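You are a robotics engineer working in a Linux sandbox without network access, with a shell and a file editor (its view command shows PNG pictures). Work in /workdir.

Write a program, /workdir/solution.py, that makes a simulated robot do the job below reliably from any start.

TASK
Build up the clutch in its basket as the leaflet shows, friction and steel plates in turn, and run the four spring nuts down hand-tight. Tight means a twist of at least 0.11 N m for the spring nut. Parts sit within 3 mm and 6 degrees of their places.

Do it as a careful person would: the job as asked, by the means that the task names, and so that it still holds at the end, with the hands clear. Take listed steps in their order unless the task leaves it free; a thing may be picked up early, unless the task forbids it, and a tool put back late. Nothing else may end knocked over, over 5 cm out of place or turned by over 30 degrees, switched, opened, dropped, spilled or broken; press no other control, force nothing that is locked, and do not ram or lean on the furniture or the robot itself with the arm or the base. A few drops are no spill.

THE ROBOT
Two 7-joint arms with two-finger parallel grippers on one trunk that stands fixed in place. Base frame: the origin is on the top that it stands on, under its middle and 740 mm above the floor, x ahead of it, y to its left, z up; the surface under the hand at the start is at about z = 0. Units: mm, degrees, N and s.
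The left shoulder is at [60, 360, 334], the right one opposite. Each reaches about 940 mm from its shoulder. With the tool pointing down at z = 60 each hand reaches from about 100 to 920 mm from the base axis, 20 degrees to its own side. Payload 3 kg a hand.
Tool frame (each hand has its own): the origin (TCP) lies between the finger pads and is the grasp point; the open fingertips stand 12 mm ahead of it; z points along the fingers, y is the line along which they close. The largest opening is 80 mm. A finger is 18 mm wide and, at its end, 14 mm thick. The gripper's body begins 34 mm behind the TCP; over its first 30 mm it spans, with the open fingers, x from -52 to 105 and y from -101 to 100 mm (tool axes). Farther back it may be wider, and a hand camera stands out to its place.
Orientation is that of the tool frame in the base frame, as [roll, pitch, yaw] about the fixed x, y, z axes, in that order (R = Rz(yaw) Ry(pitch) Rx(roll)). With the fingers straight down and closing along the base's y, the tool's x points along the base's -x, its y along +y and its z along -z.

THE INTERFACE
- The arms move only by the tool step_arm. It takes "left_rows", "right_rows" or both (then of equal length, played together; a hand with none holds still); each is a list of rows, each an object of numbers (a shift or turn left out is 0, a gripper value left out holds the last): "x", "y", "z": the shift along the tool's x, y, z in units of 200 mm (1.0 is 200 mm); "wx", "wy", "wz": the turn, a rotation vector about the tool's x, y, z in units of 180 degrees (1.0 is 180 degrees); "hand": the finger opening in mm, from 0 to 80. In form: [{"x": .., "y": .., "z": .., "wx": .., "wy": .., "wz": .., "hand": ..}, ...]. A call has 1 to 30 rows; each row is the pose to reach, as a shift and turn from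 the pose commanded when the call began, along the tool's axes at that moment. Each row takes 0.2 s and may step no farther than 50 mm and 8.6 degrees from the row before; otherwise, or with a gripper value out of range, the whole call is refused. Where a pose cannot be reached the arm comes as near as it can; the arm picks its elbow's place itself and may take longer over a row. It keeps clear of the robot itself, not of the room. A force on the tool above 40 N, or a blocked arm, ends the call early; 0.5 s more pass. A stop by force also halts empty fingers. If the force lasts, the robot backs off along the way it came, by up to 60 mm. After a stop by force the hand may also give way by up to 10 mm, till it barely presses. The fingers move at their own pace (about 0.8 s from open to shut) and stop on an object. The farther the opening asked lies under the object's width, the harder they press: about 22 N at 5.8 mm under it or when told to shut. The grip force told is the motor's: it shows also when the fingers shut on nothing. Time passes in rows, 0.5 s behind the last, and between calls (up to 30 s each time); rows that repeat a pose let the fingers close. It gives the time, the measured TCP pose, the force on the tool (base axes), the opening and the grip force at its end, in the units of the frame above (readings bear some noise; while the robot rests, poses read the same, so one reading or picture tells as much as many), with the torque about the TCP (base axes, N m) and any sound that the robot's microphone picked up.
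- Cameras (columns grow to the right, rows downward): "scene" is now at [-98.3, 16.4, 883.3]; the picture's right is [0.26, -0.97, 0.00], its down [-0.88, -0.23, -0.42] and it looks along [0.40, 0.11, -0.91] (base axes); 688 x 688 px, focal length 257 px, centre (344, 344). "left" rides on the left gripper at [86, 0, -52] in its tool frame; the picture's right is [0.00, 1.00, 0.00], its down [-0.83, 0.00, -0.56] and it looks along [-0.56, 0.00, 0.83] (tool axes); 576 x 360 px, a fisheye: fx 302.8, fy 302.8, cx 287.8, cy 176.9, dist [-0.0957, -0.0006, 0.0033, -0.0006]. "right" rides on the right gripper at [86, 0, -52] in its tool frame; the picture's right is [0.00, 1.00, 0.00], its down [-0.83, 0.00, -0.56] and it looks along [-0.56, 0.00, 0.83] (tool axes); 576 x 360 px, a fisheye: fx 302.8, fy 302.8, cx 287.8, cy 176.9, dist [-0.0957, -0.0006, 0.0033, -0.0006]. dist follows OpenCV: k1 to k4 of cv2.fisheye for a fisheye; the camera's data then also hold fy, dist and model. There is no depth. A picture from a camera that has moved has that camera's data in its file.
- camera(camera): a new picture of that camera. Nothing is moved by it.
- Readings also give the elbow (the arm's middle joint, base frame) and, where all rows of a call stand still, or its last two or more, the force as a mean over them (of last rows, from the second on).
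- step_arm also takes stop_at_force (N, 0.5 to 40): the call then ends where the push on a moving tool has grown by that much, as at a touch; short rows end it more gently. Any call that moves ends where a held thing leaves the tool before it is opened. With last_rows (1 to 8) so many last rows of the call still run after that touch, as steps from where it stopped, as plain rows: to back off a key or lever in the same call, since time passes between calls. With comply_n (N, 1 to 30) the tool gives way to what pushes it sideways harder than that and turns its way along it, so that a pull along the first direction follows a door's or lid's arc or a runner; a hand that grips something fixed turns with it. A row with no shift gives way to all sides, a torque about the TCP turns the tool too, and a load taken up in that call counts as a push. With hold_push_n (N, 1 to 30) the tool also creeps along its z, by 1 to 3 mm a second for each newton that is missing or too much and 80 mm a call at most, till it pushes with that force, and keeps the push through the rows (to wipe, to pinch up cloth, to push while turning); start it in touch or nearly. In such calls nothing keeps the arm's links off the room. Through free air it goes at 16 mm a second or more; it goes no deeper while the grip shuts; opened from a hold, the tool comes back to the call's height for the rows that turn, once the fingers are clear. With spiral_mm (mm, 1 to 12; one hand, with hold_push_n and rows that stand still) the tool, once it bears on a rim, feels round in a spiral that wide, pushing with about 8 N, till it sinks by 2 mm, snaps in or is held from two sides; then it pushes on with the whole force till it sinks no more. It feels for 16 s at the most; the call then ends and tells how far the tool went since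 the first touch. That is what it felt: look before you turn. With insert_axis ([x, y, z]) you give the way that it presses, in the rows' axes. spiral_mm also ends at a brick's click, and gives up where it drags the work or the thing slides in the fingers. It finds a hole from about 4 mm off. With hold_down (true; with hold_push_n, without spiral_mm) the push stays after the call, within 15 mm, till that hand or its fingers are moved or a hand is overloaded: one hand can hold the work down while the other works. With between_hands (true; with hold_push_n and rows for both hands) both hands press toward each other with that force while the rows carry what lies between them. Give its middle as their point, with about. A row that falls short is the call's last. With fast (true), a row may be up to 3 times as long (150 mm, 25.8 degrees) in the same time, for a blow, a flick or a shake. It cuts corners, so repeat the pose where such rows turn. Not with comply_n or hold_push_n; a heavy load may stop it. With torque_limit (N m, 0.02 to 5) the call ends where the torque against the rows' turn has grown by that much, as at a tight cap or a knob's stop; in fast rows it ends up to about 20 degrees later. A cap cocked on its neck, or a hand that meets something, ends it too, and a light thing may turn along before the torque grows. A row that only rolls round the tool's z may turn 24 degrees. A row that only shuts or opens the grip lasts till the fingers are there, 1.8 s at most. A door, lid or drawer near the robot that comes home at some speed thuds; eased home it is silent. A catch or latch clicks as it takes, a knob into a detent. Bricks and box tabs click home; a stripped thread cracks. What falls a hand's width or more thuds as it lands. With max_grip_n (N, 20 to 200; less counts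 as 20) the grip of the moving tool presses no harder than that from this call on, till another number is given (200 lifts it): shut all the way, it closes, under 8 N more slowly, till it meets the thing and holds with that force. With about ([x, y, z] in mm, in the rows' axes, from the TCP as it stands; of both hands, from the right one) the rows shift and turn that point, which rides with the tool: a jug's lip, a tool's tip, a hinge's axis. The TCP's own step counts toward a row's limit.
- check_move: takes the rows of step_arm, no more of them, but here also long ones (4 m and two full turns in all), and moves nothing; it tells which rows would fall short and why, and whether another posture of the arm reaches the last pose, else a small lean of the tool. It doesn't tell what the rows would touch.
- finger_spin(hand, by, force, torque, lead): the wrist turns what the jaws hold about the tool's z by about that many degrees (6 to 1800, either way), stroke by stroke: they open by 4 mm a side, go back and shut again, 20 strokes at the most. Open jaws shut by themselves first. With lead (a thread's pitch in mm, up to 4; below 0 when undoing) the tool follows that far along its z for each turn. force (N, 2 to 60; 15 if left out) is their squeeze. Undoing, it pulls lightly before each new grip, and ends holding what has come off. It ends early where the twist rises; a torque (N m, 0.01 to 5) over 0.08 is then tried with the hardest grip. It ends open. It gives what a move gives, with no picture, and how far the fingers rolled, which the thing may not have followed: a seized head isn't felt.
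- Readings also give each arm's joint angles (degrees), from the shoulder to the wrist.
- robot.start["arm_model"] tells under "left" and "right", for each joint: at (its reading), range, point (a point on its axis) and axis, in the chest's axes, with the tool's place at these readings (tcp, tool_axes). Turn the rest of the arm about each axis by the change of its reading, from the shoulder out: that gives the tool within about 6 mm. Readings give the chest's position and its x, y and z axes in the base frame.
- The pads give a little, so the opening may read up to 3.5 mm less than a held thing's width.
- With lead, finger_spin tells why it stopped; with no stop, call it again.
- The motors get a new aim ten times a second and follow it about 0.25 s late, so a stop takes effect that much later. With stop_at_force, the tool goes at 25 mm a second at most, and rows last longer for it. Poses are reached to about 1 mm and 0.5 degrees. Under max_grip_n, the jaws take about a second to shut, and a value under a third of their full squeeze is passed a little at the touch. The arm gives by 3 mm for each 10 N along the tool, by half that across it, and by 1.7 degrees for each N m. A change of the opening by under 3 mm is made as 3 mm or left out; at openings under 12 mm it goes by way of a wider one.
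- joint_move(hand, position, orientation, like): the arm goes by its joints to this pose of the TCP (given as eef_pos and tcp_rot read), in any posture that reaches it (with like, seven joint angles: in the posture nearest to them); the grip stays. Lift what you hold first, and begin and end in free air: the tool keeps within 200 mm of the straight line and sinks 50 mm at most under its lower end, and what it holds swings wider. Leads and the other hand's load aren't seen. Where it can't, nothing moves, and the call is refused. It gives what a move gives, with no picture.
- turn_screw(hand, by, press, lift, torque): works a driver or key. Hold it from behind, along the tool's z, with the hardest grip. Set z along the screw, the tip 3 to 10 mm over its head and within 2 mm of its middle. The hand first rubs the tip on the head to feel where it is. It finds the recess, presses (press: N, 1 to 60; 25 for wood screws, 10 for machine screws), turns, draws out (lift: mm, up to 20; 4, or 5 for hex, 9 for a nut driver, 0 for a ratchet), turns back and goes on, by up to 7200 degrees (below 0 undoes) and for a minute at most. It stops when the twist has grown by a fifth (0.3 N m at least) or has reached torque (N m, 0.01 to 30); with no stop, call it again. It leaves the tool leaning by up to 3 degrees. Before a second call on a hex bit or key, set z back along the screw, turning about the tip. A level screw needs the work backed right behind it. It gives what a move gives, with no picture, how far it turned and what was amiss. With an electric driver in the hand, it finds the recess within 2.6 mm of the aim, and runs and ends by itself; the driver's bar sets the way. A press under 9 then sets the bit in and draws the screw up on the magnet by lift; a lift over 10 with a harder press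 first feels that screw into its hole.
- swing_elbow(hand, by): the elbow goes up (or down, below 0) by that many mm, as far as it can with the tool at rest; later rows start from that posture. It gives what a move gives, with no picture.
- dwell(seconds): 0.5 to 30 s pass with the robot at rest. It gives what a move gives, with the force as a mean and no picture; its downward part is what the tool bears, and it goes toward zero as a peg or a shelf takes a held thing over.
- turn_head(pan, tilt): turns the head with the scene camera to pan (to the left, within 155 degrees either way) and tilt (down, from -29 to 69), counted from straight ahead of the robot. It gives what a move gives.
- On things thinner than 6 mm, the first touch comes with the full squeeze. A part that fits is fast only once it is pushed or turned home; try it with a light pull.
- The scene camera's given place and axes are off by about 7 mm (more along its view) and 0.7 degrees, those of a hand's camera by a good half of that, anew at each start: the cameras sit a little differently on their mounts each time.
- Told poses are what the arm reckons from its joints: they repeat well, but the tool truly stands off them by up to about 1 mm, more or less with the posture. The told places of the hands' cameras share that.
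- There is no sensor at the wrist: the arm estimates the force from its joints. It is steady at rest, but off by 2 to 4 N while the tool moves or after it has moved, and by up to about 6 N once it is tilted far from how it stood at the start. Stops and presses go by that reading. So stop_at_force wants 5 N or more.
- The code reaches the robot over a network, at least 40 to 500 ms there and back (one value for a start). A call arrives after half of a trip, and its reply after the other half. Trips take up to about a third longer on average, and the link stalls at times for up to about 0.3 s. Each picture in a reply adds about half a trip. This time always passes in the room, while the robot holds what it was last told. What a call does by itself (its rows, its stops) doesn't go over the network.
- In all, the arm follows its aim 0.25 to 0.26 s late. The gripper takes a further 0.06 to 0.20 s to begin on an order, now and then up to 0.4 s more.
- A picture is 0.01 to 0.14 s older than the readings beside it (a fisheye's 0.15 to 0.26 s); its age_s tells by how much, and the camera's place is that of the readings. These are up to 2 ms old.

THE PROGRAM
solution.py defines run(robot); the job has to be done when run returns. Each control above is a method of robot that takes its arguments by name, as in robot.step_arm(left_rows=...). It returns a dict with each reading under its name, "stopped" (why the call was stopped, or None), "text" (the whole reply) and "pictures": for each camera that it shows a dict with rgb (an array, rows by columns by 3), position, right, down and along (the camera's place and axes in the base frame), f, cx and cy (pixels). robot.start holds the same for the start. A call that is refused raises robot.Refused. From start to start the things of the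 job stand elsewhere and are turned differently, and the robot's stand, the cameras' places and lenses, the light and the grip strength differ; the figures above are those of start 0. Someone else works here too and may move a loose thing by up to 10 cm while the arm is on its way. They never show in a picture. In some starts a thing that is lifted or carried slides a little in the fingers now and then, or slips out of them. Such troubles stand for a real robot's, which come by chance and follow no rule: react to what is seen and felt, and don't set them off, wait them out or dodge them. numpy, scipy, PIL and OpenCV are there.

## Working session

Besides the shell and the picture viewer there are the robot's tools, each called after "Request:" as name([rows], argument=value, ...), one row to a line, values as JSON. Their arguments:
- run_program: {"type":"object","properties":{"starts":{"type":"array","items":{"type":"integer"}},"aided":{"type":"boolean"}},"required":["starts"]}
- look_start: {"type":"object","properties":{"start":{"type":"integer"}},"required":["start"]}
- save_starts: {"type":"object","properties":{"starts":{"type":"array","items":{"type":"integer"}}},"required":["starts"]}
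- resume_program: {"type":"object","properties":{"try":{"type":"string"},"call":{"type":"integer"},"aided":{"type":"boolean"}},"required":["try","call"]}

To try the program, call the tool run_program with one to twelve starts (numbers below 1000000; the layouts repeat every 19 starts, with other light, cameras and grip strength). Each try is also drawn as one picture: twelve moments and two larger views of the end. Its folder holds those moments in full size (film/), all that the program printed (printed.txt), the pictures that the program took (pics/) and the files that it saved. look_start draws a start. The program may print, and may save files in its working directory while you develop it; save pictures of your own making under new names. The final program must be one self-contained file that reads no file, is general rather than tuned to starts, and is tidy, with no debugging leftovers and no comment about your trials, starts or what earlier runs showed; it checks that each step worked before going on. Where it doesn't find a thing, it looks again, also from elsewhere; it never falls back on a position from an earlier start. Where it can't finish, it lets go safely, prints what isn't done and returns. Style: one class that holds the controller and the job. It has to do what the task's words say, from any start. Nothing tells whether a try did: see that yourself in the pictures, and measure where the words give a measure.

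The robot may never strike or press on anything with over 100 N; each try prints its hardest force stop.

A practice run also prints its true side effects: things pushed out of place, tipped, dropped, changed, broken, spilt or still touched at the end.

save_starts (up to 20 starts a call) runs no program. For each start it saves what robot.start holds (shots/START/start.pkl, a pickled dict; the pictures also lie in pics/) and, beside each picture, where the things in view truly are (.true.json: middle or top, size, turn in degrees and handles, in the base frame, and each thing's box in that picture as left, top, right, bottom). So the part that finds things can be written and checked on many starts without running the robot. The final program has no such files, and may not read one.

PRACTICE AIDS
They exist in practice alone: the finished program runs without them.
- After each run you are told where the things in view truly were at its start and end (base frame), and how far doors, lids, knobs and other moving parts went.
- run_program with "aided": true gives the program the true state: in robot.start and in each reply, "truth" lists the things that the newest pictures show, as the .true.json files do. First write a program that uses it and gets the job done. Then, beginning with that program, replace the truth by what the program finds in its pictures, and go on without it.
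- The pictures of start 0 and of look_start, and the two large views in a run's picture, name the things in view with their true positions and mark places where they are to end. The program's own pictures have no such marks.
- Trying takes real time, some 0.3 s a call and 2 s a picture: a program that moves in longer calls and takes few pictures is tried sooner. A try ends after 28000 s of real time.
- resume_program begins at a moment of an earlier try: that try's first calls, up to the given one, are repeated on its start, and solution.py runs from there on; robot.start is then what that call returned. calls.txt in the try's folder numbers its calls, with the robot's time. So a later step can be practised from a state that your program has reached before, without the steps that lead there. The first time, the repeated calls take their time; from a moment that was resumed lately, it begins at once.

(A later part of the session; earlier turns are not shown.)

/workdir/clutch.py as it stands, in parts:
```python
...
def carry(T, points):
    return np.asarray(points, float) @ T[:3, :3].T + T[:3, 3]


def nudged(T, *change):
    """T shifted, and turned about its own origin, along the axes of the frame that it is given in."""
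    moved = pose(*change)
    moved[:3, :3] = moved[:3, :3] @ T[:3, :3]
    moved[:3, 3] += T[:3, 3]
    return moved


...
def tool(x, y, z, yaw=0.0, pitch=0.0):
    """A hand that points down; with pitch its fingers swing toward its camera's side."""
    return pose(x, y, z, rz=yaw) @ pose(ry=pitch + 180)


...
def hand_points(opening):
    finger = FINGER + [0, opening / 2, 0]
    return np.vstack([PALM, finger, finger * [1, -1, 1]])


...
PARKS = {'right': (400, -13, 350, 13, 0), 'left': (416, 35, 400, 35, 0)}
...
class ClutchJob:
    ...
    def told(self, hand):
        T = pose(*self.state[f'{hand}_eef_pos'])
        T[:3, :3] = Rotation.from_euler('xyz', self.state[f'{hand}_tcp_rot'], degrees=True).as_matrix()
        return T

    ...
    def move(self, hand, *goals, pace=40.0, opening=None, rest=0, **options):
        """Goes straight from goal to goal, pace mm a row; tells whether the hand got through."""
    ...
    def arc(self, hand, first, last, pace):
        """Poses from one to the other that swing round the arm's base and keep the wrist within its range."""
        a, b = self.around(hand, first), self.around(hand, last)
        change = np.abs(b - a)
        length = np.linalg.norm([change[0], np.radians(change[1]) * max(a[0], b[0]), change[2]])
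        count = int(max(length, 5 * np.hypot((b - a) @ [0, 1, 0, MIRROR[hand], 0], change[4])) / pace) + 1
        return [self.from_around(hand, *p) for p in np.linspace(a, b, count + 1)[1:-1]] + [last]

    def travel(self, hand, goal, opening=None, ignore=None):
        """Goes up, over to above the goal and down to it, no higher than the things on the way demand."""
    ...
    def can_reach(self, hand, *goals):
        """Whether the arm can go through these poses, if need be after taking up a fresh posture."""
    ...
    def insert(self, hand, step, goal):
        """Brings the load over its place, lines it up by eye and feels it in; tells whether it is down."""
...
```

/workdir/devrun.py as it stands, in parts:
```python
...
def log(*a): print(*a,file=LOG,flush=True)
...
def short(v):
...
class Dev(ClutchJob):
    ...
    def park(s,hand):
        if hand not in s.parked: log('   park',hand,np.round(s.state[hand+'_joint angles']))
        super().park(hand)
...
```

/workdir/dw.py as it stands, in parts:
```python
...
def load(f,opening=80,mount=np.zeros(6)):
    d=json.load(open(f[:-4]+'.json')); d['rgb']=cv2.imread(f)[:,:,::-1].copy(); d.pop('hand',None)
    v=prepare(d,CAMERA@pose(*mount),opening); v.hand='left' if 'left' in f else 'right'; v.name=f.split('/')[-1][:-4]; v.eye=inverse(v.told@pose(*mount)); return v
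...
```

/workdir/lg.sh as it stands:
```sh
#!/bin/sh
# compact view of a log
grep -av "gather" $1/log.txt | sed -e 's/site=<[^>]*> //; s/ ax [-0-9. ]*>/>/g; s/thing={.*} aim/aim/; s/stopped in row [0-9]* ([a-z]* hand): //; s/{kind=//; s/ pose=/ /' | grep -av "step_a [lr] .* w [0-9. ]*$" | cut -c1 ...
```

```bash
cd /workdir; sh lg.sh runs/025_start32 300 | awk '/== step 12 /,0' | grep -v "left hand would fall" | cut -c1-300 | head -50; echo; sh lg.sh runs/025_start32 300 | tail -12
```

```text
== step 12 spring call 250 t 538 cpu 21
   park right [ 30.  22.  38. 127. -22.  37. -51.]
   #252 t546 joint_ r [449.7, -450.7, 349.9] F [-1.6, -0.8, -2.3] M [0.12, -0.12, -0.06] w 31.2 0.1   
   #273 check {'right hand would fall short': "row 3, 4, 5 (row 3: the arm would meet the robot's body; short by 19.0 mm and 4.0 degrees; another posture of the arm reaches the last pose)"}
   #276 check {'right hand would fall short': "row 3, 4, 5 (row 3: the arm would meet the robot's body; short by 7.0 mm and 1.0 degrees; another posture of the arm reaches the last pose)"}
   plan  -> {pose=<143.2 -272.9 29.1 yaw 44.1 tilt 57.0> yaw=44.09 pitch=57 width=17.30 opening=31.00 cost=26.56 hand=right aim=stand goal=<430.6 -107.5 38.4 yaw 90.0 tilt 57.0>}
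   seen view284 spring <140.32 -275.34 12.03 yaw 0.3 lean 0.4> share=0.68 range=167.46}
      truth spring [141.0, -275.0, 12.0] -77.0 0
   lower right -> 0.25
   measure_hold  -> <-13.52 0.72 11.09 yaw 26.5 lean 122.2>
   pick  -> True
   #289 t571 step_a r [141.7, -273.8, 31.4] F [-2.2, 1.3, 1.4] M [-0.23, -0.14, 0.42] w 17.1 32.2   {'right hand out of reach, approached as far as the arm can': "row 1 (row 1: the arm would meet the robot's body; short by 4.0 mm and 0.0 degrees)"}
   park right [ 15.  22.  24. 164. -13.  55.  11.]
   #290 t572 step_a r [141.6, -273.9, 31.4] F [-2.3, 1.3, 1.4] M [-0.22, -0.13, 0.42] w 17.1 32.3   {'right hand out of reach, approached as far as the arm can': "row 1 (row 1: the arm would meet the robot's body; short by 10.0 mm and 0.0 degrees)"}
   #291 t573 step_a r [141.6, -273.9, 31.4] F [-2.2, 1.3, 1.4] M [-0.25, -0.13, 0.41] w 17.1 31.6   {'right hand out of reach, approached as far as the arm can': "row 1 (row 1: the arm would meet the robot's body; short by 20.0 mm and 0.0 degrees)"}
   #292 t574 step_a r [141.6, -273.9, 31.4] F [-2.3, 1.2, 1.5] M [-0.22, -0.13, 0.41] w 17.1 32.3   {'right hand out of reach, approached as far as the arm can': "row 1 (row 1: the arm would meet the robot's body; short by 10.0 mm and 0.0 degrees)"}
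   park right [ 15.  22.  24. 163. -13.  55.  11.]
   #293 t576 step_a r [141.6, -273.9, 31.4] F [-2.3, 1.2, 1.4] M [-0.22, -0.14, 0.41] w 17.1 31.7   {'right hand out of reach, approached as far as the arm can': "row 1 (row 1: the arm would meet the robot's body; short by 10.0 mm and 0.0 degrees)"}
   #294 t577 step_a r [141.6, -273.9, 31.4] F [-2.3, 1.2, 1.4] M [-0.23, -0.15, 0.42] w 17.1 31.7   {'right hand out of reach, approached as far as the arm can': "row 1 (row 1: the arm would meet the robot's body; short by 20.0 mm and 0.0 degrees)"}
   #295 t578 step_a r [141.6, -273.9, 31.4] F [-2.4, 1.2, 1.4] M [-0.24, -0.12, 0.42] w 17.1 31.7   {'right hand out of reach, approached as far as the arm can': "row 1 (row 1: the arm would meet the robot's body; short by 10.0 mm and 0.0 degrees)"}
   park right [ 15.  22.  24. 163. -13.  55.  11.]
   #296 t579 step_a r [141.6, -273.9, 31.4] F [-2.3, 1.2, 1.4] M [-0.23, -0.13, 0.41] w 17.1 32.1   {'right hand out of reach, approached as far as the arm can': "row 1 (row 1: the arm would meet the robot's body; short by 10.0 mm and 0.0 degrees)"}
   #297 t580 step_a r [141.6, -273.9, 31.4] F [-2.3, 1.3, 1.4] M [-0.23, -0.14, 0.43] w 17.1 31.8   {'right hand out of reach, approached as far as the arm can': "row 1 (row 1: the arm would meet the robot's body; short by 20.0 mm and 0.0 degrees)"}
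   #298 t581 step_a r [141.6, -273.9, 31.4] F [-2.3, 1.2, 1.4] M [-0.23, -0.13, 0.42] w 17.1 32.2   {'right hand out of reach, approached as far as the arm can': "row 1 (row 1: the arm would meet the robot's body; short by 10.0 mm and 0.0 degrees)"}
   park right [ 15.  22.  24. 163. -13.  55.  11.]
   #299 t582 step_a r [141.6, -273.9, 31.4] F [-2.3, 1.3, 1.3] M [-0.25, -0.13, 0.41] w 17.1 32.0   {'right hand out of reach, approached as far as the arm can': "row 1 (row 1: the arm would meet the robot's body; short by 10.0 mm and 0.0 degrees)"}
   #300 t583 step_a r [141.6, -273.9, 31.4] F [-2.4, 1.2, 1.3] M [-0.24, -0.13, 0.44] w 17.1 31.3   {'right hand out of reach, approached as far as the arm can': "row 1 (row 1: the arm would meet the robot's body; short by 20.0 mm and 0.0 degrees)"}
   #301 t585 step_a r [141.8, -274.0, 29.5] F [-2.1, 2.0, 2.4] M [-0.22, -0.13, 0.52] w 17.1 32.2  FORCE 
   lower right -> 17.50
   #303 t587 step_a r [142.0, -273.7, 32.5] F [-3.1, 0.9, 1.8] M [-0.13, -0.17, 0.48] w 31.2 0.0   {'right hand out of reach, approached as far as the arm can': "row 1 (row 1: the arm would meet the robot's body; short by 9.0 mm and 0.0 degrees)"}
   park right [ 15.  21.  24. 164. -12.  55.  11.]
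   #305 t594 joint_ r [450.1, -450.2, 350.4] F [-1.3, -0.1, 0.1] M [0.02, 0.05, 0.04] w 31.2 0.0   
END [('thrust washer', [282.0, 130.0, 45.0], -90.0, 0), ('clutch hub', [282.0, 130.0, 76.0], -91.0, 0), ('friction plate', [282.0, 130.0, 61.0], -90.0, 0), ('steel plate', [282.0, 130.0, 54.0], -91.0, 0), ('friction plate', [282.0, 130.0, 56.0], -91.0, 0), ('steel plate', [282.0, 130.0, 58.0], -90.0

   #296 t579 step_a r [141.6, -273.9, 31.4] F [-2.3, 1.2, 1.4] M [-0.23, -0.13, 0.41] w 17.1 32.1   {'right hand out of reach, approached as far as the arm can': "row 1 (row 1: the arm would meet the robot's body; short by 10.0 mm and 0.0 degrees)"}
   #297 t580 step_a r [141.6, -273.9, 31.4] F [-2.3, 1.3, 1.4] M [-0.23, -0.14, 0.43] w 17.1 31.8   {'right hand out of reach, approached as far as the arm can': "row 1 (row 1: the arm would meet the robot's body; short by 20.0 mm and 0.0 degrees)"}
   #298 t581 step_a r [141.6, -273.9, 31.4] F [-2.3, 1.2, 1.4] M [-0.23, -0.13, 0.42] w 17.1 32.2   {'right hand out of reach, approached as far as the arm can': "row 1 (row 1: the arm would meet the robot's body; short by 10.0 mm and 0.0 degrees)"}
   park right [ 15.  22.  24. 163. -13.  55.  11.]
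   #299 t582 step_a r [141.6, -273.9, 31.4] F [-2.3, 1.3, 1.3] M [-0.25, -0.13, 0.41] w 17.1 32.0   {'right hand out of reach, approached as far as the arm can': "row 1 (row 1: the arm would meet the robot's body; short by 10.0 mm and 0.0 degrees)"}
   #300 t583 step_a r [141.6, -273.9, 31.4] F [-2.4, 1.2, 1.3] M [-0.24, -0.13, 0.44] w 17.1 31.3   {'right hand out of reach, approached as far as the arm can': "row 1 (row 1: the arm would meet the robot's body; short by 20.0 mm and 0.0 degrees)"}
   #301 t585 step_a r [141.8, -274.0, 29.5] F [-2.1, 2.0, 2.4] M [-0.22, -0.13, 0.52] w 17.1 32.2  FORCE 
   lower right -> 17.50
   #303 t587 step_a r [142.0, -273.7, 32.5] F [-3.1, 0.9, 1.8] M [-0.13, -0.17, 0.48] w 31.2 0.0   {'right hand out of reach, approached as far as the arm can': "row 1 (row 1: the arm would meet the robot's body; short by 9.0 mm and 0.0 degrees)"}
   park right [ 15.  21.  24. 164. -12.  55.  11.]
   #305 t594 joint_ r [450.1, -450.2, 350.4] F [-1.3, -0.1, 0.1] M [0.02, 0.05, 0.04] w 31.2 0.0   
END [('thrust washer', [282.0, 130.0, 45.0], -90.0, 0), ('clutch hub', [282.0, 130.0, 76.0], -91.0, 0), ('friction plate', [282.0, 130.0, 61.0], -90.0, 0), ('steel plate', [282.0, 130.0, 54.0], -91.0, 0), ('friction plate', [282.0, 130.0, 56.0], -91.0, 0), ('steel plate', [282.0, 130.0, 58.0], -90.0
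```

```bash
cd /workdir; sh lg.sh runs/025_start31 330 | grep -v "  new \|  gone " | tail -22;  echo ======; sh lg.sh runs/025_start29 330 | grep -v "  new \|  gone " | tail -14
```

```text
      truth washer [340.0, 5.0, 18.0] -90.0 0
   lower right -> 0.41
   measure_hold  -> <-0.3 -0.3 9.5 yaw 89.4 tilt 0.6>
   pick  -> True
   sight view47 moved [-0.2  0.7  0.2 -1.4  0.2 -0. ] <283.24 132.32 66.35 yaw 0.3 lean 0.9> [0.4  0.49] site 282.8 130.8 0.2 -0.2
      truth washer [283.0, 131.0, 67.0] -90.0 0
   #48 t125 step_a r [283.3, 130.2, 55.4] F [0.8, -1.5, 1.4] M [0.14, 0.16, 0.03] w 36.8 39.2  FORCE 
   lower right -> 3.30
   insert right -> True
   sight view53 moved [-0.4 -0.3 -0.7  2.1 -1.1 -0.2] <282.33 130.50 43.99 yaw -0.4 lean 2.4> [0.63 0.51] site 282.6 130.8 0.3 -0.1
      truth washer [282.0, 130.0, 45.0] -90.0 0
   sits  -> True
== step 2 hub call 53 t 131 cpu 14
   #54 check {'right hand would fall short': 'row 2, 4 (row 2: the arm would meet the other arm; short by 18.0 mm and 5.0 degrees; another posture of the arm reaches the last pose)'}
   park right [ 34.  19.  31. 129. -17.  36. -13.]
   #56 t140 joint_ r [450.2, -450.1, 350.1] F [-0.6, -0.2, 0.4] M [-0.06, 0.01, -0.04] w 51.8 0.0   
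   #57 check {'right hand would fall short': 'row 6, 8 (row 6: the arm would meet the other arm; short by 36.0 mm and 5.0 degrees; another posture of the arm reaches the last pose)'}
   #58 check {'right hand would fall short': 'row 6, 7, 8, 9, 10, 11, 12 (row 6: the arm would meet the other arm; short by 34.0 mm and 2.0 degrees; another posture of the arm reaches the last pose)'}
   #59 check {'right hand would fall short': "row 5, 6, 7, 8, 9, 10 (row 5: the arm would meet the robot's body; short by 39.0 mm and 72.0 degrees; another posture of the arm reaches the last pose)"}
   plan  -> None
   plan  -> None
END [('thrust washer', [282.0, 130.0, 45.0], -90.0, 0), ('clutch hub', [236.0, 336.0, 39.0], 100.0, 0), ('friction plate', [460.0, 450.0, 18.0], -90.0, 0), ('steel plate', [460.0, -30.0, 17.0], -90.0, 0), ('friction plate', [460.0, 290.0, 18.0], -90.0, 0), ('steel plate', [460.0, -190.0, 17.0], -90.0, 0), ('friction plate', [460
======
   pick  -> True
   sight view351 moved [ 0.7  0.3 -0.  -0.3 -0.3  0. ] <298.87 112.47 120.51 yaw 59.9 lean 0.6> [0.56 0.47 0.3 ] site 281.8 131.7 0.5 -0.6 hub -0.1 -0.3 -0.7
      truth spring [299.0, 111.0, 121.0] 65.0 1
   lower right -> 2.42
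   insert right -> True
   sight view356 moved [ 1.  -0.6  0.9  0.8  0.7 -0. ] <300.67 112.04 79.02 yaw -1.3 lean 1.0> [0.59 0.48 0.29] site 281.7 131.7 0.4 -0.6 hub -0.0 -0.3 -0.5
      truth spring [301.0, 111.0, 78.0] 65.0 0
   sits  -> True
== step 13 lifter call 356 t 622 cpu 28
   plan  -> None
   plan  -> None
   park right [ 12.  24.  50. 130. -31.  38. -50.]
   #358 t630 joint_ r [449.4, -450.3, 350.1] F [1.1, -0.4, -1.0] M [0.18, 0.12, 0.14] w 30.9 0.0   
END [('thrust washer', [282.0, 130.0, 45.0], -92.0, 0), ('clutch hub', [282.0, 130.0, 76.0], 90.0, 0), ('friction plate', [282.0, 130.0, 56.0], -90.0, 0), ('steel plate', [282.0, 130.0, 54.0], -90.0, 0), ('friction plate', [282.0, 130.0, 52.0], -90.0, 0), ('steel plate', [282.0, 130.0, 58.0], -90.0, 0), ('friction plate', [282.0
```

```bash
cd /workdir; cat > x1.py <<'E'
import pickle,sys,glob,os
from devrun import *
d=sys.argv[1]; f=max(glob.glob(d+'/job_*.pkl'),key=lambda p:int(p.split('_')[-1][:-4])) if len(sys.argv)<3 else d+'/job_%s.pkl'%sys.argv[2]
j=pickle.load(open(f,'rb')); print(f,short(j['site']))
for t in j['loose']: print(short(t))
E
python3 x1.py runs/025_start29; grep -a END runs/025_start29/log.txt; grep -an "40 N\|above\|overload" runs/025_start*/log.txt | cut -c1-330 | head -20; sh lg.sh runs/025_start29 200 | grep -a "lifter"
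```

```text
runs/025_start29/job_356.pkl <281.48 131.39 0.00 yaw -0.6 lean 0.0 ax 0.00 0.00>
{kind=lifter pose=<259.60 -2.76 13.88 yaw 89.3 lean 0.4 ax 0.00 -0.00> share=0.55 range=153.51}
{kind=nut pose=<214.53 -128.03 16.13 yaw -0.3 lean 0.0 ax -0.00 -0.00> share=0.64 range=137.46}
{kind=nut pose=<95.20 -142.23 7.29 yaw 0.2 lean 0.2 ax -0.00 -0.00> share=0.60 range=154.07}
{kind=nut pose=<152.17 -117.46 7.66 yaw 0.0 lean 0.1 ax -0.00 0.00> share=0.46 range=122.54}
{kind=pin pose=<318.37 -44.53 18.01 yaw 0.2 lean 0.1 ax 0.00 -0.00> share=0.53 range=112.66}
{kind=bearing pose=<368.78 -162.51 11.53 yaw 0.1 lean 0.6 ax -0.01 0.01> share=0.57 range=130.44}
{kind=nut pose=<213.11 -281.18 16.30 yaw 0.1 lean 0.1 ax -0.00 0.00> share=0.76 range=181.77}
END [('thrust washer', [282.0, 130.0, 45.0], -92.0, 0), ('clutch hub', [282.0, 130.0, 76.0], 90.0, 0), ('friction plate', [282.0, 130.0, 56.0], -90.0, 0), ('steel plate', [282.0, 130.0, 54.0], -90.0, 0), ('friction plate', [282.0, 130.0, 52.0], -90.0, 0), ('steel plate', [282.0, 130.0, 58.0], -90.0, 0), ('friction plate', [282.0, 130.0, 61.0], -90.0, 0), ('pressure plate', [282.0, 130.0, 70.0], -180.0, 0), ('lifter plate', [260.0, -5.0, 14.0], -90.0, 0), ('clutch spring', [301.0, 149.0, 78.0], 42.0, 0), ('clutch spring', [263.0, 112.0, 78.0], 14.0, 0), ('clutch spring', [301.0, 111.0, 78.0], 65.0, 0), ('clutch spring', [264.0, 148.0, 78.0], -97.0, 0), ('release bearing', [370.0, -165.0, 14.0], 73.0, 0), ('push pin', [319.0, -46.0, 18.0], 30.0, 0), ('spring nut', [214.0, -129.0, 17.0], 19.0, 0)]
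runs/025_start28/log.txt:120:   #117 t235 step_a l [281.8, 130.0, 74.3] F [-0.8, -0.5, 0.5] M [0.12, -0.09, 0.02] w 56.7 0.0  stopped in row 8 (left hand): the force on the tool passed its limit at 40 N (the readings are from after the stop); the commanded pose is now the measured one 
runs/025_start29/log.txt:120:   #117 t226 step_a l [282.1, 130.4, 74.1] F [0.0, -0.2, 2.3] M [-0.06, 0.08, -0.2] w 58.2 0.1  stopped in row 8 (left hand): the force on the tool passed its limit at 40 N (the readings are from after the stop); the commanded pose is now the measured one 
runs/025_start30/log.txt:102:   #100 t217 step_a r [282.1, 129.2, 74.0] F [-0.5, -1.0, 1.9] M [-0.03, 0.14, -0.13] w 27.4 0.0  stopped in row 1 (right hand): the force on the tool passed its limit at 40 N (the readings are from after the stop); the commanded pose is now the measured one 
   new view4 lifter <262.17 -3.16 13.50 yaw -0.4 lean 0.1> share=0.52 range=344.10}
== step 13 lifter call 356 t 622 cpu 28
```

```bash
cd /workdir; sh lg.sh runs/025_start25 260 | awk '/== step 16 /,0' | grep -v "spin\|fall short" | cut -c1-260 | sed -n 1,110p
```

```text
== step 16 nut call 393 t 1122 cpu 37
   park right [ 27.  16.  39. 134. -17.  36. -56.]
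   #395 t1130 joint_ r [449.6, -450.3, 349.8] F [-0.9, -0.3, -0.3] M [0.07, -0.21, -0.15] w 29.2 0.1   
   plan  -> {pose=<185.0 -88.9 17.7 yaw 179.1 tilt 20.0> yaw=179.11 pitch=-20 width=16 opening=29 cost=20.10 hand=right aim=lay goal=<433.1 46.4 26.7 yaw 90.0 tilt 20.0>}
   seen view424 nut <181.69 -88.28 7.82 yaw -179.9 lean 90.3> share=0.42 range=121.46}
      truth nut [302.0, 147.0, 102.0] -143.0 0
   lower right -> 1.00
   measure_hold  -> <0.57 0.61 11.19 yaw -0.2 lean 69.3>
   pick  -> True
   lower right -> 0.81
   seen view434 nut <432.96 49.68 16.71 yaw 90.6 lean 90.2> share=0.62 range=120.89}
      truth nut [302.0, 147.0, 102.0] -143.0 0
== step 16 nut call 434 t 1159 cpu 39
   park right [ 62.  26. -12. 129.  64.  20. -97.]
   #436 t1167 joint_ r [449.6, -449.5, 349.8] F [-1.9, 0.7, -0.8] M [-0.13, -0.32, -0.06] w 36.8 0.1   
   plan  -> {pose=<433.0 49.7 27.0 yaw 90.6 tilt 0.0> yaw=90.59 pitch=0 width=16 opening=29 cost=0.05 hand=right aim=lay goal=<433.5 -30.1 27.3 yaw 90.0 tilt 0.0>}
   seen view464 nut <433.37 49.08 16.59 yaw 88.9 lean 90.0> share=0.49 range=134.04}
      truth nut [302.0, 147.0, 102.0] -143.0 0
   lower right -> 0.41
   measure_hold  -> <-0.50 -0.57 11.15 yaw 0.3 lean 89.9>
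   pick  -> True
   #471 t1189 step_a r [433.4, -29.8, 27.5] F [-0.9, -0.4, 0.3] M [-0.03, -0.19, 0.13] w 14.8 20.9  FORCE 
   lower right -> 0.68
   seen view474 nut <432.98 -29.47 16.73 yaw 91.3 lean 90.1> share=0.53 range=133.98}
      truth nut [302.0, 147.0, 102.0] -143.0 0
== step 16 nut call 474 t 1192 cpu 41
   park right [ 18.  21.  21. 137. -19.  24. -35.]
   #476 t1199 joint_ r [449.9, -449.9, 350.3] F [-1.0, 0.2, -0.9] M [-0.12, -0.26, -0.05] w 36.8 0.1   
   plan  -> {pose=<433.0 -29.5 27.0 yaw 91.3 tilt 0.0> yaw=91.34 pitch=0 width=16 opening=29 cost=0.98 hand=right aim=lay goal=<433.1 49.9 27.3 yaw 30.0 tilt 0.0>}
   seen view504 nut <433.07 -29.68 16.67 yaw 89.9 lean 90.1> share=0.49 range=133.80}
      truth nut [302.0, 147.0, 102.0] -143.0 0
   lower right -> -0.27
   measure_hold  -> <0.09 -0.43 9.99 yaw 0.4 lean 89.7>
   pick  -> True
   lower right -> 0.09
   seen view514 nut <436.46 44.67 16.80 yaw 29.8 lean 89.9> share=0.55 range=133.34}
      truth nut [302.0, 147.0, 102.0] -143.0 0
== step 16 nut call 514 t 1224 cpu 42
   park right [ 40.  26.   7. 126.  -7.  28.  23.]
   #516 t1231 joint_ r [449.8, -449.7, 350.0] F [-2.4, -0.4, 0.4] M [0.09, -0.28, -0.11] w 36.8 0.0   
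   plan  -> {pose=<436.5 44.7 23.8 yaw 119.8 tilt 0.0> yaw=119.82 pitch=0 width=15 opening=28 cost=1.19 hand=right aim=lay goal=<378.1 49.7 24.0 yaw 150.0 tilt 0.0>}
   seen view544 nut <437.16 44.64 16.82 yaw 29.3 lean 89.9> share=0.43 range=131.48}
      truth nut [302.0, 147.0, 102.0] -143.0 0
   lower right -> -0.11
   measure_hold  -> <-0.32 -0.69 7.22 yaw 89.0 lean 90.0>
   pick  -> True
   lower right -> 0.40
   seen view554 nut <372.18 52.51 16.77 yaw 59.6 lean 90.0> share=0.40 range=135.23}
      truth nut [302.0, 147.0, 102.0] -143.0 0
== step 16 nut call 554 t 1257 cpu 45
   park right [ 20.  26.  29. 132. -27.  27. -79.]
   #556 t1265 joint_ r [449.3, -450.3, 350.0] F [-2.3, 0.7, -0.5] M [0.0, -0.33, -0.1] w 35.8 0.1   
   plan  -> {pose=<373.2 51.9 26.1 yaw 149.6 tilt 20.0> yaw=149.62 pitch=-20 width=15 opening=28 cost=11.19 hand=right aim=lay goal=<432.1 51.8 26.2 yaw 120.0 tilt 0.0>}
   seen view584 nut <372.02 52.85 16.86 yaw 59.9 lean 90.1> share=0.43 range=119.07}
      truth nut [302.0, 147.0, 102.0] -143.0 0
   lower right -> -0.30
   measure_hold  -> <2.44 -0.46 9.12 yaw 88.6 lean 89.7>
   pick  -> True
   #591 t1288 step_a r [432.0, 52.2, 26.2] F [-2.3, 0.4, -0.6] M [0.06, -0.5, -0.01] w 14.8 21.1  FORCE 
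   lower right -> 0.51
   seen view594 nut <431.46 53.43 16.69 yaw 29.2 lean 89.9> share=0.39 range=134.43}
      truth nut [302.0, 147.0, 102.0] -143.0 0
== step 16 nut call 594 t 1292 cpu 47
   park right [ 53.  26.  -5. 126.   4.  28. -75.]
   #596 t1300 joint_ r [449.7, -449.8, 349.9] F [-2.4, -0.9, 0.1] M [0.05, -0.11, -0.08] w 35.8 0.1   
   plan  -> {pose=<431.5 53.4 23.7 yaw 119.2 tilt 0.0> yaw=119.20 pitch=0 width=15 opening=28 cost=1.09 hand=right aim=lay goal=<378.1 49.7 24.0 yaw 150.0 tilt 0.0>}
   seen view624 nut <431.42 53.62 17.02 yaw -148.9 lean 89.9> share=0.47 range=130.92}
      truth nut [302.0, 147.0, 102.0] -143.0 0
   pick  -> False
== step 16 nut call 624 t 1310 cpu 49
   park right [ 26.  28.  21. 125. -19.  30. -58.]
   #626 t1318 joint_ r [449.6, -449.5, 349.6] F [-1.5, 0.3, -1.1] M [0.06, -0.03, -0.14] w 27.8 0.1   
   plan  -> {pose=<431.4 53.6 24.0 yaw 121.1 tilt 0.0> yaw=121.12 pitch=0 width=15 opening=28 cost=1.21 hand=right aim=lay goal=<380.0 48.6 24.2 yaw -30.0 tilt 18.0>}
   seen view654 nut <431.27 53.70 16.95 yaw 30.3 lean 89.9> share=0.42 range=130.68}
      truth nut [302.0, 147.0, 102.0] -143.0 0
   pick  -> False
== step 16 nut call 654 t 1328 cpu 50
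   park right [ 26.  28.  21. 125. -20.  30. -59.]
   #656 t1336 joint_ r [449.3, -450.7, 349.5] F [-1.5, 0.5, -0.6] M [0.06, -0.28, -0.19] w 27.8 0.1   
   plan  -> {pose=<431.3 53.7 23.9 yaw 120.3 tilt 0.0> yaw=120.28 pitch=0 width=15 opening=28 cost=1.15 hand=right aim=lay goal=<378.1 49.7 24.0 yaw 150.0 tilt 0.0>}
   seen view684 nut <431.57 53.77 16.87 yaw 30.6 lean 89.9> share=0.42 range=131.79}
      truth nut [302.0, 147.0, 102.0] -143.0 0
   lower right -> 0.53
   measure_hold  -> <-0.08 -0.80 7.35 yaw 88.5 lean 90.1>
   pick  -> True
   #691 t1358 step_a r [378.4, 49.8, 24.4] F [-2.6, -0.1, -0.7] M [-0.09, -0.28, -0.17] w 14.8 21.1  FORCE 
   lower right -> 0.90
   seen view694 nut <378.33 49.57 16.84 yaw 60.1 lean 90.0> share=0.42 range=131.21}
      truth nut [302.0, 147.0, 102.0] -143.0 0
== step 16 nut call 694 t 1362 cpu 53
   park right [ 21.  26.  29. 132. -26.  28. -79.]
   #696 t1370 joint_ r [449.5, -449.9, 350.2] F [-1.4, 0.8, -0.3] M [-0.05, -0.19, -0.06] w 35.8 0.1   
   plan  -> {pose=<378.3 49.6 23.8 yaw 150.1 tilt 0.0> yaw=150.08 pitch=0 width=15 opening=28 cost=3.30 hand=right aim=lay goal=<433.1 49.9 24.0 yaw 120.0 tilt 0.0>}
   seen view724 nut <378.34 49.32 16.88 yaw 60.0 lean 89.9> share=0.49 range=132.14}
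      truth nut [302.0, 147.0, 102.0] -143.0 0
   lower right -> 1.13
   measure_hold  -> <-0.14 -0.57 8.28 yaw 88.8 lean 89.8>
   pick  -> True
   #731 t1392 step_a r [432.9, 50.0, 24.7] F [-1.8, -0.9, 1.0] M [0.23, -0.17, -0.18] w 14.8 21.4  FORCE 
   lower right -> 1.20
   seen view734 nut <433.26 49.93 16.82 yaw 29.4 lean 89.9> share=0.38 range=131.78}
      truth nut [302.0, 147.0, 102.0] -143.0 0
== step 16 nut call 734 t 1395 cpu 55
   park right [ 31.  27.  16. 126. -15.  29. -62.]
   #736 t1403 joint_ r [449.5, -449.6, 350.4] F [-1.6, -0.1, 0.4] M [-0.04, -0.26, -0.04] w 35.8 0.0   
   plan  -> {pose=<433.3 49.9 23.8 yaw 119.4 tilt 0.0> yaw=119.43 pitch=0 width=15 opening=28 cost=1.13 hand=right aim=lay goal=<378.1 49.7 24.0 yaw 150.0 tilt 0.0>}
   seen view764 nut <433.28 49.71 16.99 yaw 32.1 lean 90.1> share=0.38 range=129.94}
      truth nut [302.0, 147.0, 102.0] -143.0 0
   lower right -> -0.18
   measure_hold  -> <-0.05 -0.52 6.23 yaw 90.0 lean 90.1>
```

```bash
cd /workdir; sh lg.sh runs/025_start25 260 | awk '/== step 16 nut call 434/,/== step 16 nut call 474/' | cut -c1-200; python3 x1.py runs/025_start25 434;  sed -n 112,126p runs/025_start28/log.txt | cut -c1-260; sed -n 95,108p runs/025_start30/log.txt | cut -c1-260
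```

```text
== step 16 nut call 434 t 1159 cpu 39
   park right [ 62.  26. -12. 129.  64.  20. -97.]
   #436 t1167 joint_ r [449.6, -449.5, 349.8] F [-1.9, 0.7, -0.8] M [-0.13, -0.32, -0.06] w 36.8 0.1   
   #437 check {'left hand would fall short': 'row 7, 8, 9, 10 (row 7: the arm would meet the other arm; short by 93.0 mm and 8.0 degrees; another posture of the arm reaches the last pose)'}
   #438 check {'left hand would fall short': 'row 7, 8, 9, 10 (row 7: the arm would meet the other arm; short by 93.0 mm and 10.0 degrees; another posture of the arm reaches the last pose)'}
   #439 check {'left hand would fall short': 'row 7, 8, 9, 10 (row 7: the arm would meet the other arm; short by 93.0 mm and 6.0 degrees; another posture of the arm reaches the last pose)'}
   #440 check {'left hand would fall short': 'row 7, 8, 9, 10 (row 7: the arm would meet the other arm; short by 93.0 mm and 12.0 degrees; another posture of the arm reaches the last pose)'}
   #441 check {'left hand would fall short': "row 7, 8, 9, 10 (row 7: the arm would meet the robot's body; short by 129.0 mm and 6.0 degrees; another posture of the arm reaches the last pose)"}
   #442 check {'left hand would fall short': "row 7, 8, 9, 10 (row 7: the arm would meet the robot's body; short by 123.0 mm and 213.0 degrees; another posture of the arm reaches the last pose)"}
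   #443 check {'left hand would fall short': 'row 7, 8, 9, 10 (row 7: the arm would meet the other arm; short by 138.0 mm and 13.0 degrees; another posture of the arm reaches the last pose)'}
   #444 check {'left hand would fall short': "row 7, 8, 9, 10 (row 7: the arm would meet the robot's body; short by 129.0 mm and 3.0 degrees; another posture of the arm reaches the last pose)"}
   #445 check {'left hand would fall short': 'row 7, 8, 9, 10 (row 7: the arm would meet the other arm; short by 160.0 mm and 18.0 degrees; another posture of the arm reaches the last pose)'}
   #446 check {'left hand would fall short': 'row 7, 8, 9, 10 (row 7: the arm would meet the other arm; short by 131.0 mm and 9.0 degrees; another posture of the arm reaches the last pose)'}
   #447 check {'left hand would fall short': "row 7, 8, 9, 10 (row 7: the arm would meet the robot's body; short by 50.0 mm and 6.0 degrees; another posture of the arm reaches the last pose)"}
   #448 check {'left hand would fall short': 'row 7, 8, 9, 10, 11 (row 7: the arm would meet the other arm; short by 166.0 mm and 23.0 degrees; another posture of the arm reaches the last pose)'}
   #449 check {'right hand would fall short': "row 4, 5, 6 (row 4: the arm would meet the robot's body; short by 7.0 mm and 1.0 degrees; another posture of the arm reaches the last pose)"}
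   #450 check {'left hand would fall short': "row 7, 8, 9, 10 (row 7: the arm would meet the robot's body; short by 134.0 mm and 6.0 degrees; another posture of the arm reaches the last pose)"}
   #451 check {'right hand would fall short': "row 4, 5, 6 (row 4: the arm would meet the robot's body; short by 7.0 mm and 1.0 degrees; another posture of the arm reaches the last pose)"}
   #452 check {'left hand would fall short': "row 6, 7, 8, 9, 10, 11 (row 6: the arm would meet the robot's body; short by 37.0 mm and 67.0 degrees; another posture of the arm reaches the last pose)"}
   #453 check {'left hand would fall short': 'row 7, 8, 9, 10 (row 7: the arm would meet the other arm; short by 186.0 mm and 17.0 degrees; another posture of the arm reaches the last pose)'}
   #454 check {'left hand would fall short': "row 7, 8, 9, 10 (row 7: the arm would meet the robot's body; short by 123.0 mm and 215.0 degrees; another posture of the arm reaches the last pose)"}
   #455 check {'left hand would fall short': 'row 7, 8, 9, 10 (row 7: the arm would meet the other arm; short by 193.0 mm and 23.0 degrees; another posture of the arm reaches the last pose)'}
   #456 check {'left hand would fall short': "row 7, 8, 9 (row 7: the arm would meet the robot's body; short by 46.0 mm and 6.0 degrees; another posture of the arm reaches the last pose)"}
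   #457 check {'left hand would fall short': "row 7, 8, 9, 10 (row 7: the arm would meet the robot's body; short by 101.0 mm and 0.0 degrees; another posture of the arm reaches the last pose)"}
   #458 check {'right hand would fall short': "row 4, 5, 6 (row 4: the arm would meet the robot's body; short by 31.0 mm and 5.0 degrees; another posture of the arm reaches the last pose)"}
   #459 check {'left hand would fall short': 'row 7, 8, 9, 10 (row 7: the arm would meet the other arm; short by 149.0 mm and 9.0 degrees; another posture of the arm reaches the last pose)'}
   #460 check {'left hand would fall short': "row 7, 8, 9, 10 (row 7: the arm would meet the robot's body; short by 122.0 mm and 3.0 degrees; another posture of the arm reaches the last pose)"}
   #461 check {'left hand would fall short': "row 7, 8, 9 (row 7: the arm would meet the robot's body; short by 43.0 mm and 5.0 degrees; another posture of the arm reaches the last pose)"}
   plan  -> {pose=<433.0 49.7 27.0 yaw 90.6 tilt 0.0> yaw=90.59 pitch=0 width=16 opening=29 cost=0.05 hand=right aim=lay goal=<433.5 -30.1 27.3 yaw 90.0 tilt 0.0>}
   seen view464 nut <433.37 49.08 16.59 yaw 88.9 lean 90.0> share=0.49 range=134.04}
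      truth nut [302.0, 147.0, 102.0] -143.0 0
   lower right -> 0.41
   measure_hold  -> <-0.50 -0.57 11.15 yaw 0.3 lean 89.9>
   pick  -> True
   #471 t1189 step_a r [433.4, -29.8, 27.5] F [-0.9, -0.4, 0.3] M [-0.03, -0.19, 0.13] w 14.8 20.9  FORCE 
   lower right -> 0.68
   seen view474 nut <432.98 -29.47 16.73 yaw 91.3 lean 90.1> share=0.53 range=133.98}
      truth nut [302.0, 147.0, 102.0] -143.0 0
== step 16 nut call 474 t 1192 cpu 41
runs/025_start25/job_434.pkl <282.80 129.31 0.00 yaw 0.2 lean 0.0 ax 0.00 0.00>
{kind=bearing pose=<360.16 -68.33 12.18 yaw 0.1 lean 0.1 ax 0.00 0.00> share=0.53 range=112.19}
{kind=pin pose=<338.98 -169.83 17.82 yaw -0.9 lean 0.2 ax 0.00 -0.00> share=0.62 range=134.06}
{kind=nut pose=<77.85 -247.52 7.31 yaw 0.0 lean 0.1 ax -0.00 0.00> share=0.67 range=196.04}
{kind=nut pose=<432.96 49.68 16.71 yaw 90.6 lean 90.2 ax -0.01 1.00> share=0.62 range=120.89}
   #110 t219 step_a l [460.7, 449.3, 24.6] F [0.3, -1.0, 0.9] M [0.19, 0.12, 0.14] w 41.9 0.1   
   lower left -> 0.47
   #111 t225 step_a l [460.8, 449.3, 24.6] F [-0.1, -0.5, 0.8] M [0.12, 0.09, 0.12] w 56.7 0.1   
   measure_hold  -> <-0.0 0.6 7.3 yaw -90.7 tilt 0.3>
   pick  -> True
   #115 t232 step_a l [282.8, 130.7, 85.8] F [-1.0, 0.8, 1.1] M [0.07, 0.03, 0.04] w 56.7 0.1   
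   sight view116 moved [ 0.3 -0.1 -0.   0.1  0.1  0.1] <283.65 130.59 78.46 yaw 0.6 lean 0.6 ax 0.00 0.01> [0.5  0.46 0.3 ] site 282.3 129.8 -0.4 0.1 hub 0.3 0.2 0.1
      truth friction plate [283.0, 131.0, 79.0] -90.0 1
   #117 t235 step_a l [281.8, 130.0, 74.3] F [-0.8, -0.5, 0.5] M [0.12, -0.09, 0.02] w 56.7 0.0  stopped in row 8 (left hand): the force on the tool passed its limit at 40 N (the readings are from after the stop); the commanded pose is now the measured one 
   lower left -> 2.80
   insert left -> True
   #119 t237 step_a l [282.0, 129.6, 74.8] F [-0.9, -0.2, 0.4] M [0.09, -0.11, -0.04] w 41.8 0.0   
   sight view122 moved [-0.1 -0.1  0.3  0.6  0.2  0. ] <282.23 129.73 56.30 yaw 0.1 lean 0.7 ax 0.00 -0.01> [0.48 0.52 0.32] site 282.0 129.8 -0.5 0.1 hub 0.4 0.2 0.1
      truth friction plate [282.0, 130.0, 56.0] -90.0 0
   sits  -> True
   pick  -> True
   #96 t212 step_a r [282.3, 130.1, 84.9] F [-1.4, -0.4, 1.1] M [0.04, -0.07, -0.09] w 53.4 0.0   
   sight view97 moved [ 0.  -0.5 -0.2 -0.5 -0.  -0.4] <282.46 129.53 77.64 yaw 44.6 lean 0.6 ax -0.01 0.01> [0.65 0.5  0.41] site 281.9 129.0 -0.2 -0.3 hub -0.2 0.3 0.1
      truth steel plate [283.0, 131.0, 78.0] -90.0 1
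   #98 t215 step_a r [281.9, 129.4, 73.9] F [-1.4, -3.1, 7.3] M [0.01, 0.08, -0.11] w 53.4 0.1   
   lower right -> 2.40
   insert right -> True
   #100 t217 step_a r [282.1, 129.2, 74.0] F [-0.5, -1.0, 1.9] M [-0.03, 0.14, -0.13] w 27.4 0.0  stopped in row 1 (right hand): the force on the tool passed its limit at 40 N (the readings are from after the stop); the commanded pose is now the measured one 
   sight view103 moved [ 0.1 -0.2 -0.3  1.   0.1  0.4] <281.82 129.14 53.31 yaw 0.2 lean 1.0 ax 0.00 -0.02> [0.43 0.48 0.35] site 281.9 128.9 -0.1 -0.2 hub -0.2 0.2 0.2
      truth steel plate [282.0, 130.0, 54.0] -90.0 0
   sits  -> True
== step 5 friction plate call 103 t 221 cpu 18
   park right [ 21.  22.  44. 129. -27.  37.  -6.]
   #105 t230 joint_ r [449.4, -449.7, 350.0] F [0.0, -0.5, 0.4] M [0.12, -0.06, -0.03] w 37.3 0.2   
```

```bash
cd /workdir; cat > probe1.py <<'E'
import re,pickle
from devrun import *
import devrun
def probe(j,hand,poses):
    path=j.arc(hand,j.aim[hand],poses[0],200)[:-1]; n=len(path); poses=poses[:30-n]
    try: r=j.robot.r.check_move(**j.rows(hand,path+poses))
    except j.robot.Refused as e: return ('refused',str(e))
    if 'every row' in r['text']: return (len(poses),'ok',[])
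    t=[v for k,v in r.items() if 'fall short' in k][0]
    rows=[int(a)-1-n for a in re.findall(r'\d+',t.split('(')[0])]
    return (rows[0],t.split('(')[1],rows)
def hook(j):
    for h in PARKS: j.park(h)
    out={}
    B=j.base['right']
    def at(b,r,z,turn,p): return tool(B[0]+r*np.cos(np.radians(b)),B[1]+r*np.sin(np.radians(b)),z,b+turn,p)
    for b in (30,60,90):
        for turn in (-45,-30,-15,0,15,30,45):
            for p in (30,40,47,52,57,63,70):
                for z in (22,60):
                    out['right',b,turn,p,z]=probe(j,'right',[at(b,r,z,turn,p) for r in range(200,80,-5)])
            for p in (-20,-28,-33):
                out['right',b,turn+180,p,22]=probe(j,'right',[at(b,r,22,turn+180,p) for r in range(240,120,-5)])
        for turn in range(0,360,30):
            for p in (0,18,30,40,47,57,-20,-33):
                out['left',b,turn,p,22]=probe(j,'left',[at(b,r,22,turn,p) for r in range(290,80,-10)])
        pickle.dump(out,open('probe.pkl','wb'))
    # the hand's envelope against the bare table
    for p in (47,57,63,70,78,-28,-33,-40):
        yaw=0 if p>0 else 180
        T=tool(300,-385,130,yaw,p)
        log('pitch',p,j.can_reach('right',T,nudged(T,0,0,-110)))
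        j.travel('right',T,opening=30)
        j.move('right',nudged(T,0,0,-50),pace=10,stop_at_force=6)
        j.move('right',nudged(T,0,0,-128),pace=3,stop_at_force=6)
        log('   touch',p,short(j.told('right')),j.state['right_contact_force'],j.state['right_wrist_torque'],j.state['right_joint angles'],'model %.1f'%(j.told('right')[2,3]-carry(j.told('right'),hand_points(30))[:,2].min()))
        if p==63: j.robot.camera(camera='scene')
        j.move('right',T,pace=10)
    j.park('right')
E
cat > solution.py <<'E'
import sys; sys.path.insert(0,'/workdir')
import devrun, probe1
def run(robot): devrun.run(robot,resume='025_start27/job_267.pkl',hook=probe1.hook)
E
python3 -c "
import pickle,numpy as np
st=pickle.load(open('shots/0/start.pkl','rb')); m=st['arm_model']['right']
for k,v in m.items(): print(k,np.round(v,2).tolist())"
```

```text
at [12.16, -7.14, 5.69, 124.26, 0.8, 62.85, 17.41]
range [[-164.0, 164.0], [-99.0, 99.0], [-164.0, 164.0], [6.0, 174.0], [-164.0, 164.0], [-33.0, 179.0], [-209.0, 119.0]]
point [[60.0, -360.0, 0.0], [60.0, -360.0, 0.0], [21.6, -368.3, 313.6], [99.5, -343.1, 323.8], [461.1, -228.3, 222.0], [461.1, -228.3, 222.0], [545.0, -201.9, 115.0]]
axis [[0.0, 0.0, 1.0], [-0.21, 0.98, 0.0], [-0.12, -0.03, 0.99], [-0.31, 0.95, -0.01], [0.85, 0.27, -0.46], [-0.3, 0.95, 0.0], [-0.0, 0.0, -1.0]]Traceback (most recent call last):
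  File "<string>", line 4, in <module>
    for k,v in m.items(): print(k,np.round(v,2).tolist())
                                  ~~~~~~~~^^^^^
    return _wrapfunc(a, 'round', decimals=decimals, out=out)
    return _wrapit(obj, method, *args, **kwds)
    result = getattr(arr, method)(*args, **kwds)
numpy._core._exceptions._UFuncOutputCastingError: Cannot cast ufunc 'multiply' output from dtype('float64') to dtype('bool') with casting rule 'same_kind'
```

Request:
resume_program(try="025_start27", call=267)

```text
start 27: the program ran to its end; ended at 746 s after 703 calls; force stops 1, the hardest at 40 N; side effects: none; picture: runs/026_start27/film.png
truly, at the start (base frame, mm): thrust washer middle [340.0, 5.0, 18.0], turned -90.0 degrees; clutch hub middle [241.0, 279.0, 39.0], turned -83.0 degrees; friction plate middle [460.0, 450.0, 18.0], turned -90.0 degrees; steel plate middle [460.0, -30.0, 17.0], turned -90.0 degrees; friction plate middle [460.0, 290.0, 18.0], turned -90.0 degrees; steel plate middle [460.0, -190.0, 17.0], turned -90.0 degrees; friction plate middle [460.0, 130.0, 18.0], turned -90.0 degrees; pressure plate middle [307.0, 470.0, 17.0], turned -55.0 degrees; lifter plate middle [260.0, -5.0, 14.0], turned -90.0 degrees; clutch spring middle [317.0, -186.0, 21.0], turned -94.0 degrees; clutch spring middle [306.0, -117.0, 21.0], turned 99.0 degrees; clutch spring middle [129.0, -261.0, 12.0], turned -86.0 degrees; clutch spring middle [250.0, -103.0, 21.0], turned 29.0 degrees; release bearing middle [355.0, -105.0, 14.0], turned -90.0 degrees; push pin middle [472.0, -109.0, 18.0], turned 14.0 degrees; clutch leaflet middle [660.0, 130.0, 133.0], turned -90.0 degrees
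truly, at the end (base frame, mm): thrust washer middle [282.0, 130.0, 45.0], turned -91.0 degrees; clutch hub middle [282.0, 130.0, 76.0], turned -90.0 degrees; friction plate middle [283.0, 130.0, 56.0], turned -90.0 degrees; steel plate middle [283.0, 130.0, 54.0], turned -90.0 degrees; friction plate middle [282.0, 129.0, 52.0], turned -90.0 degrees; steel plate middle [283.0, 130.0, 58.0], turned -90.0 degrees; friction plate middle [281.0, 130.0, 61.0], turned -90.0 degrees; pressure plate middle [283.0, 130.0, 70.0], turned 179.0 degrees; lifter plate middle [260.0, -5.0, 14.0], turned -90.0 degrees; clutch spring middle [265.0, 148.0, 78.0], turned -35.0 degrees; clutch spring middle [265.0, 111.0, 78.0], turned 150.0 degrees; clutch spring middle [129.0, -261.0, 12.0], turned -86.0 degrees; clutch spring middle [301.0, 148.0, 78.0], turned 89.0 degrees; release bearing middle [355.0, -105.0, 14.0], turned -90.0 degrees; push pin middle [472.0, -109.0, 18.0], turned 14.0 degrees; spring nut middle [129.0, -143.0, 8.0], turned -174.0 degrees
fitted 11 calls 325 t 746 cpu 5 mem 143
```

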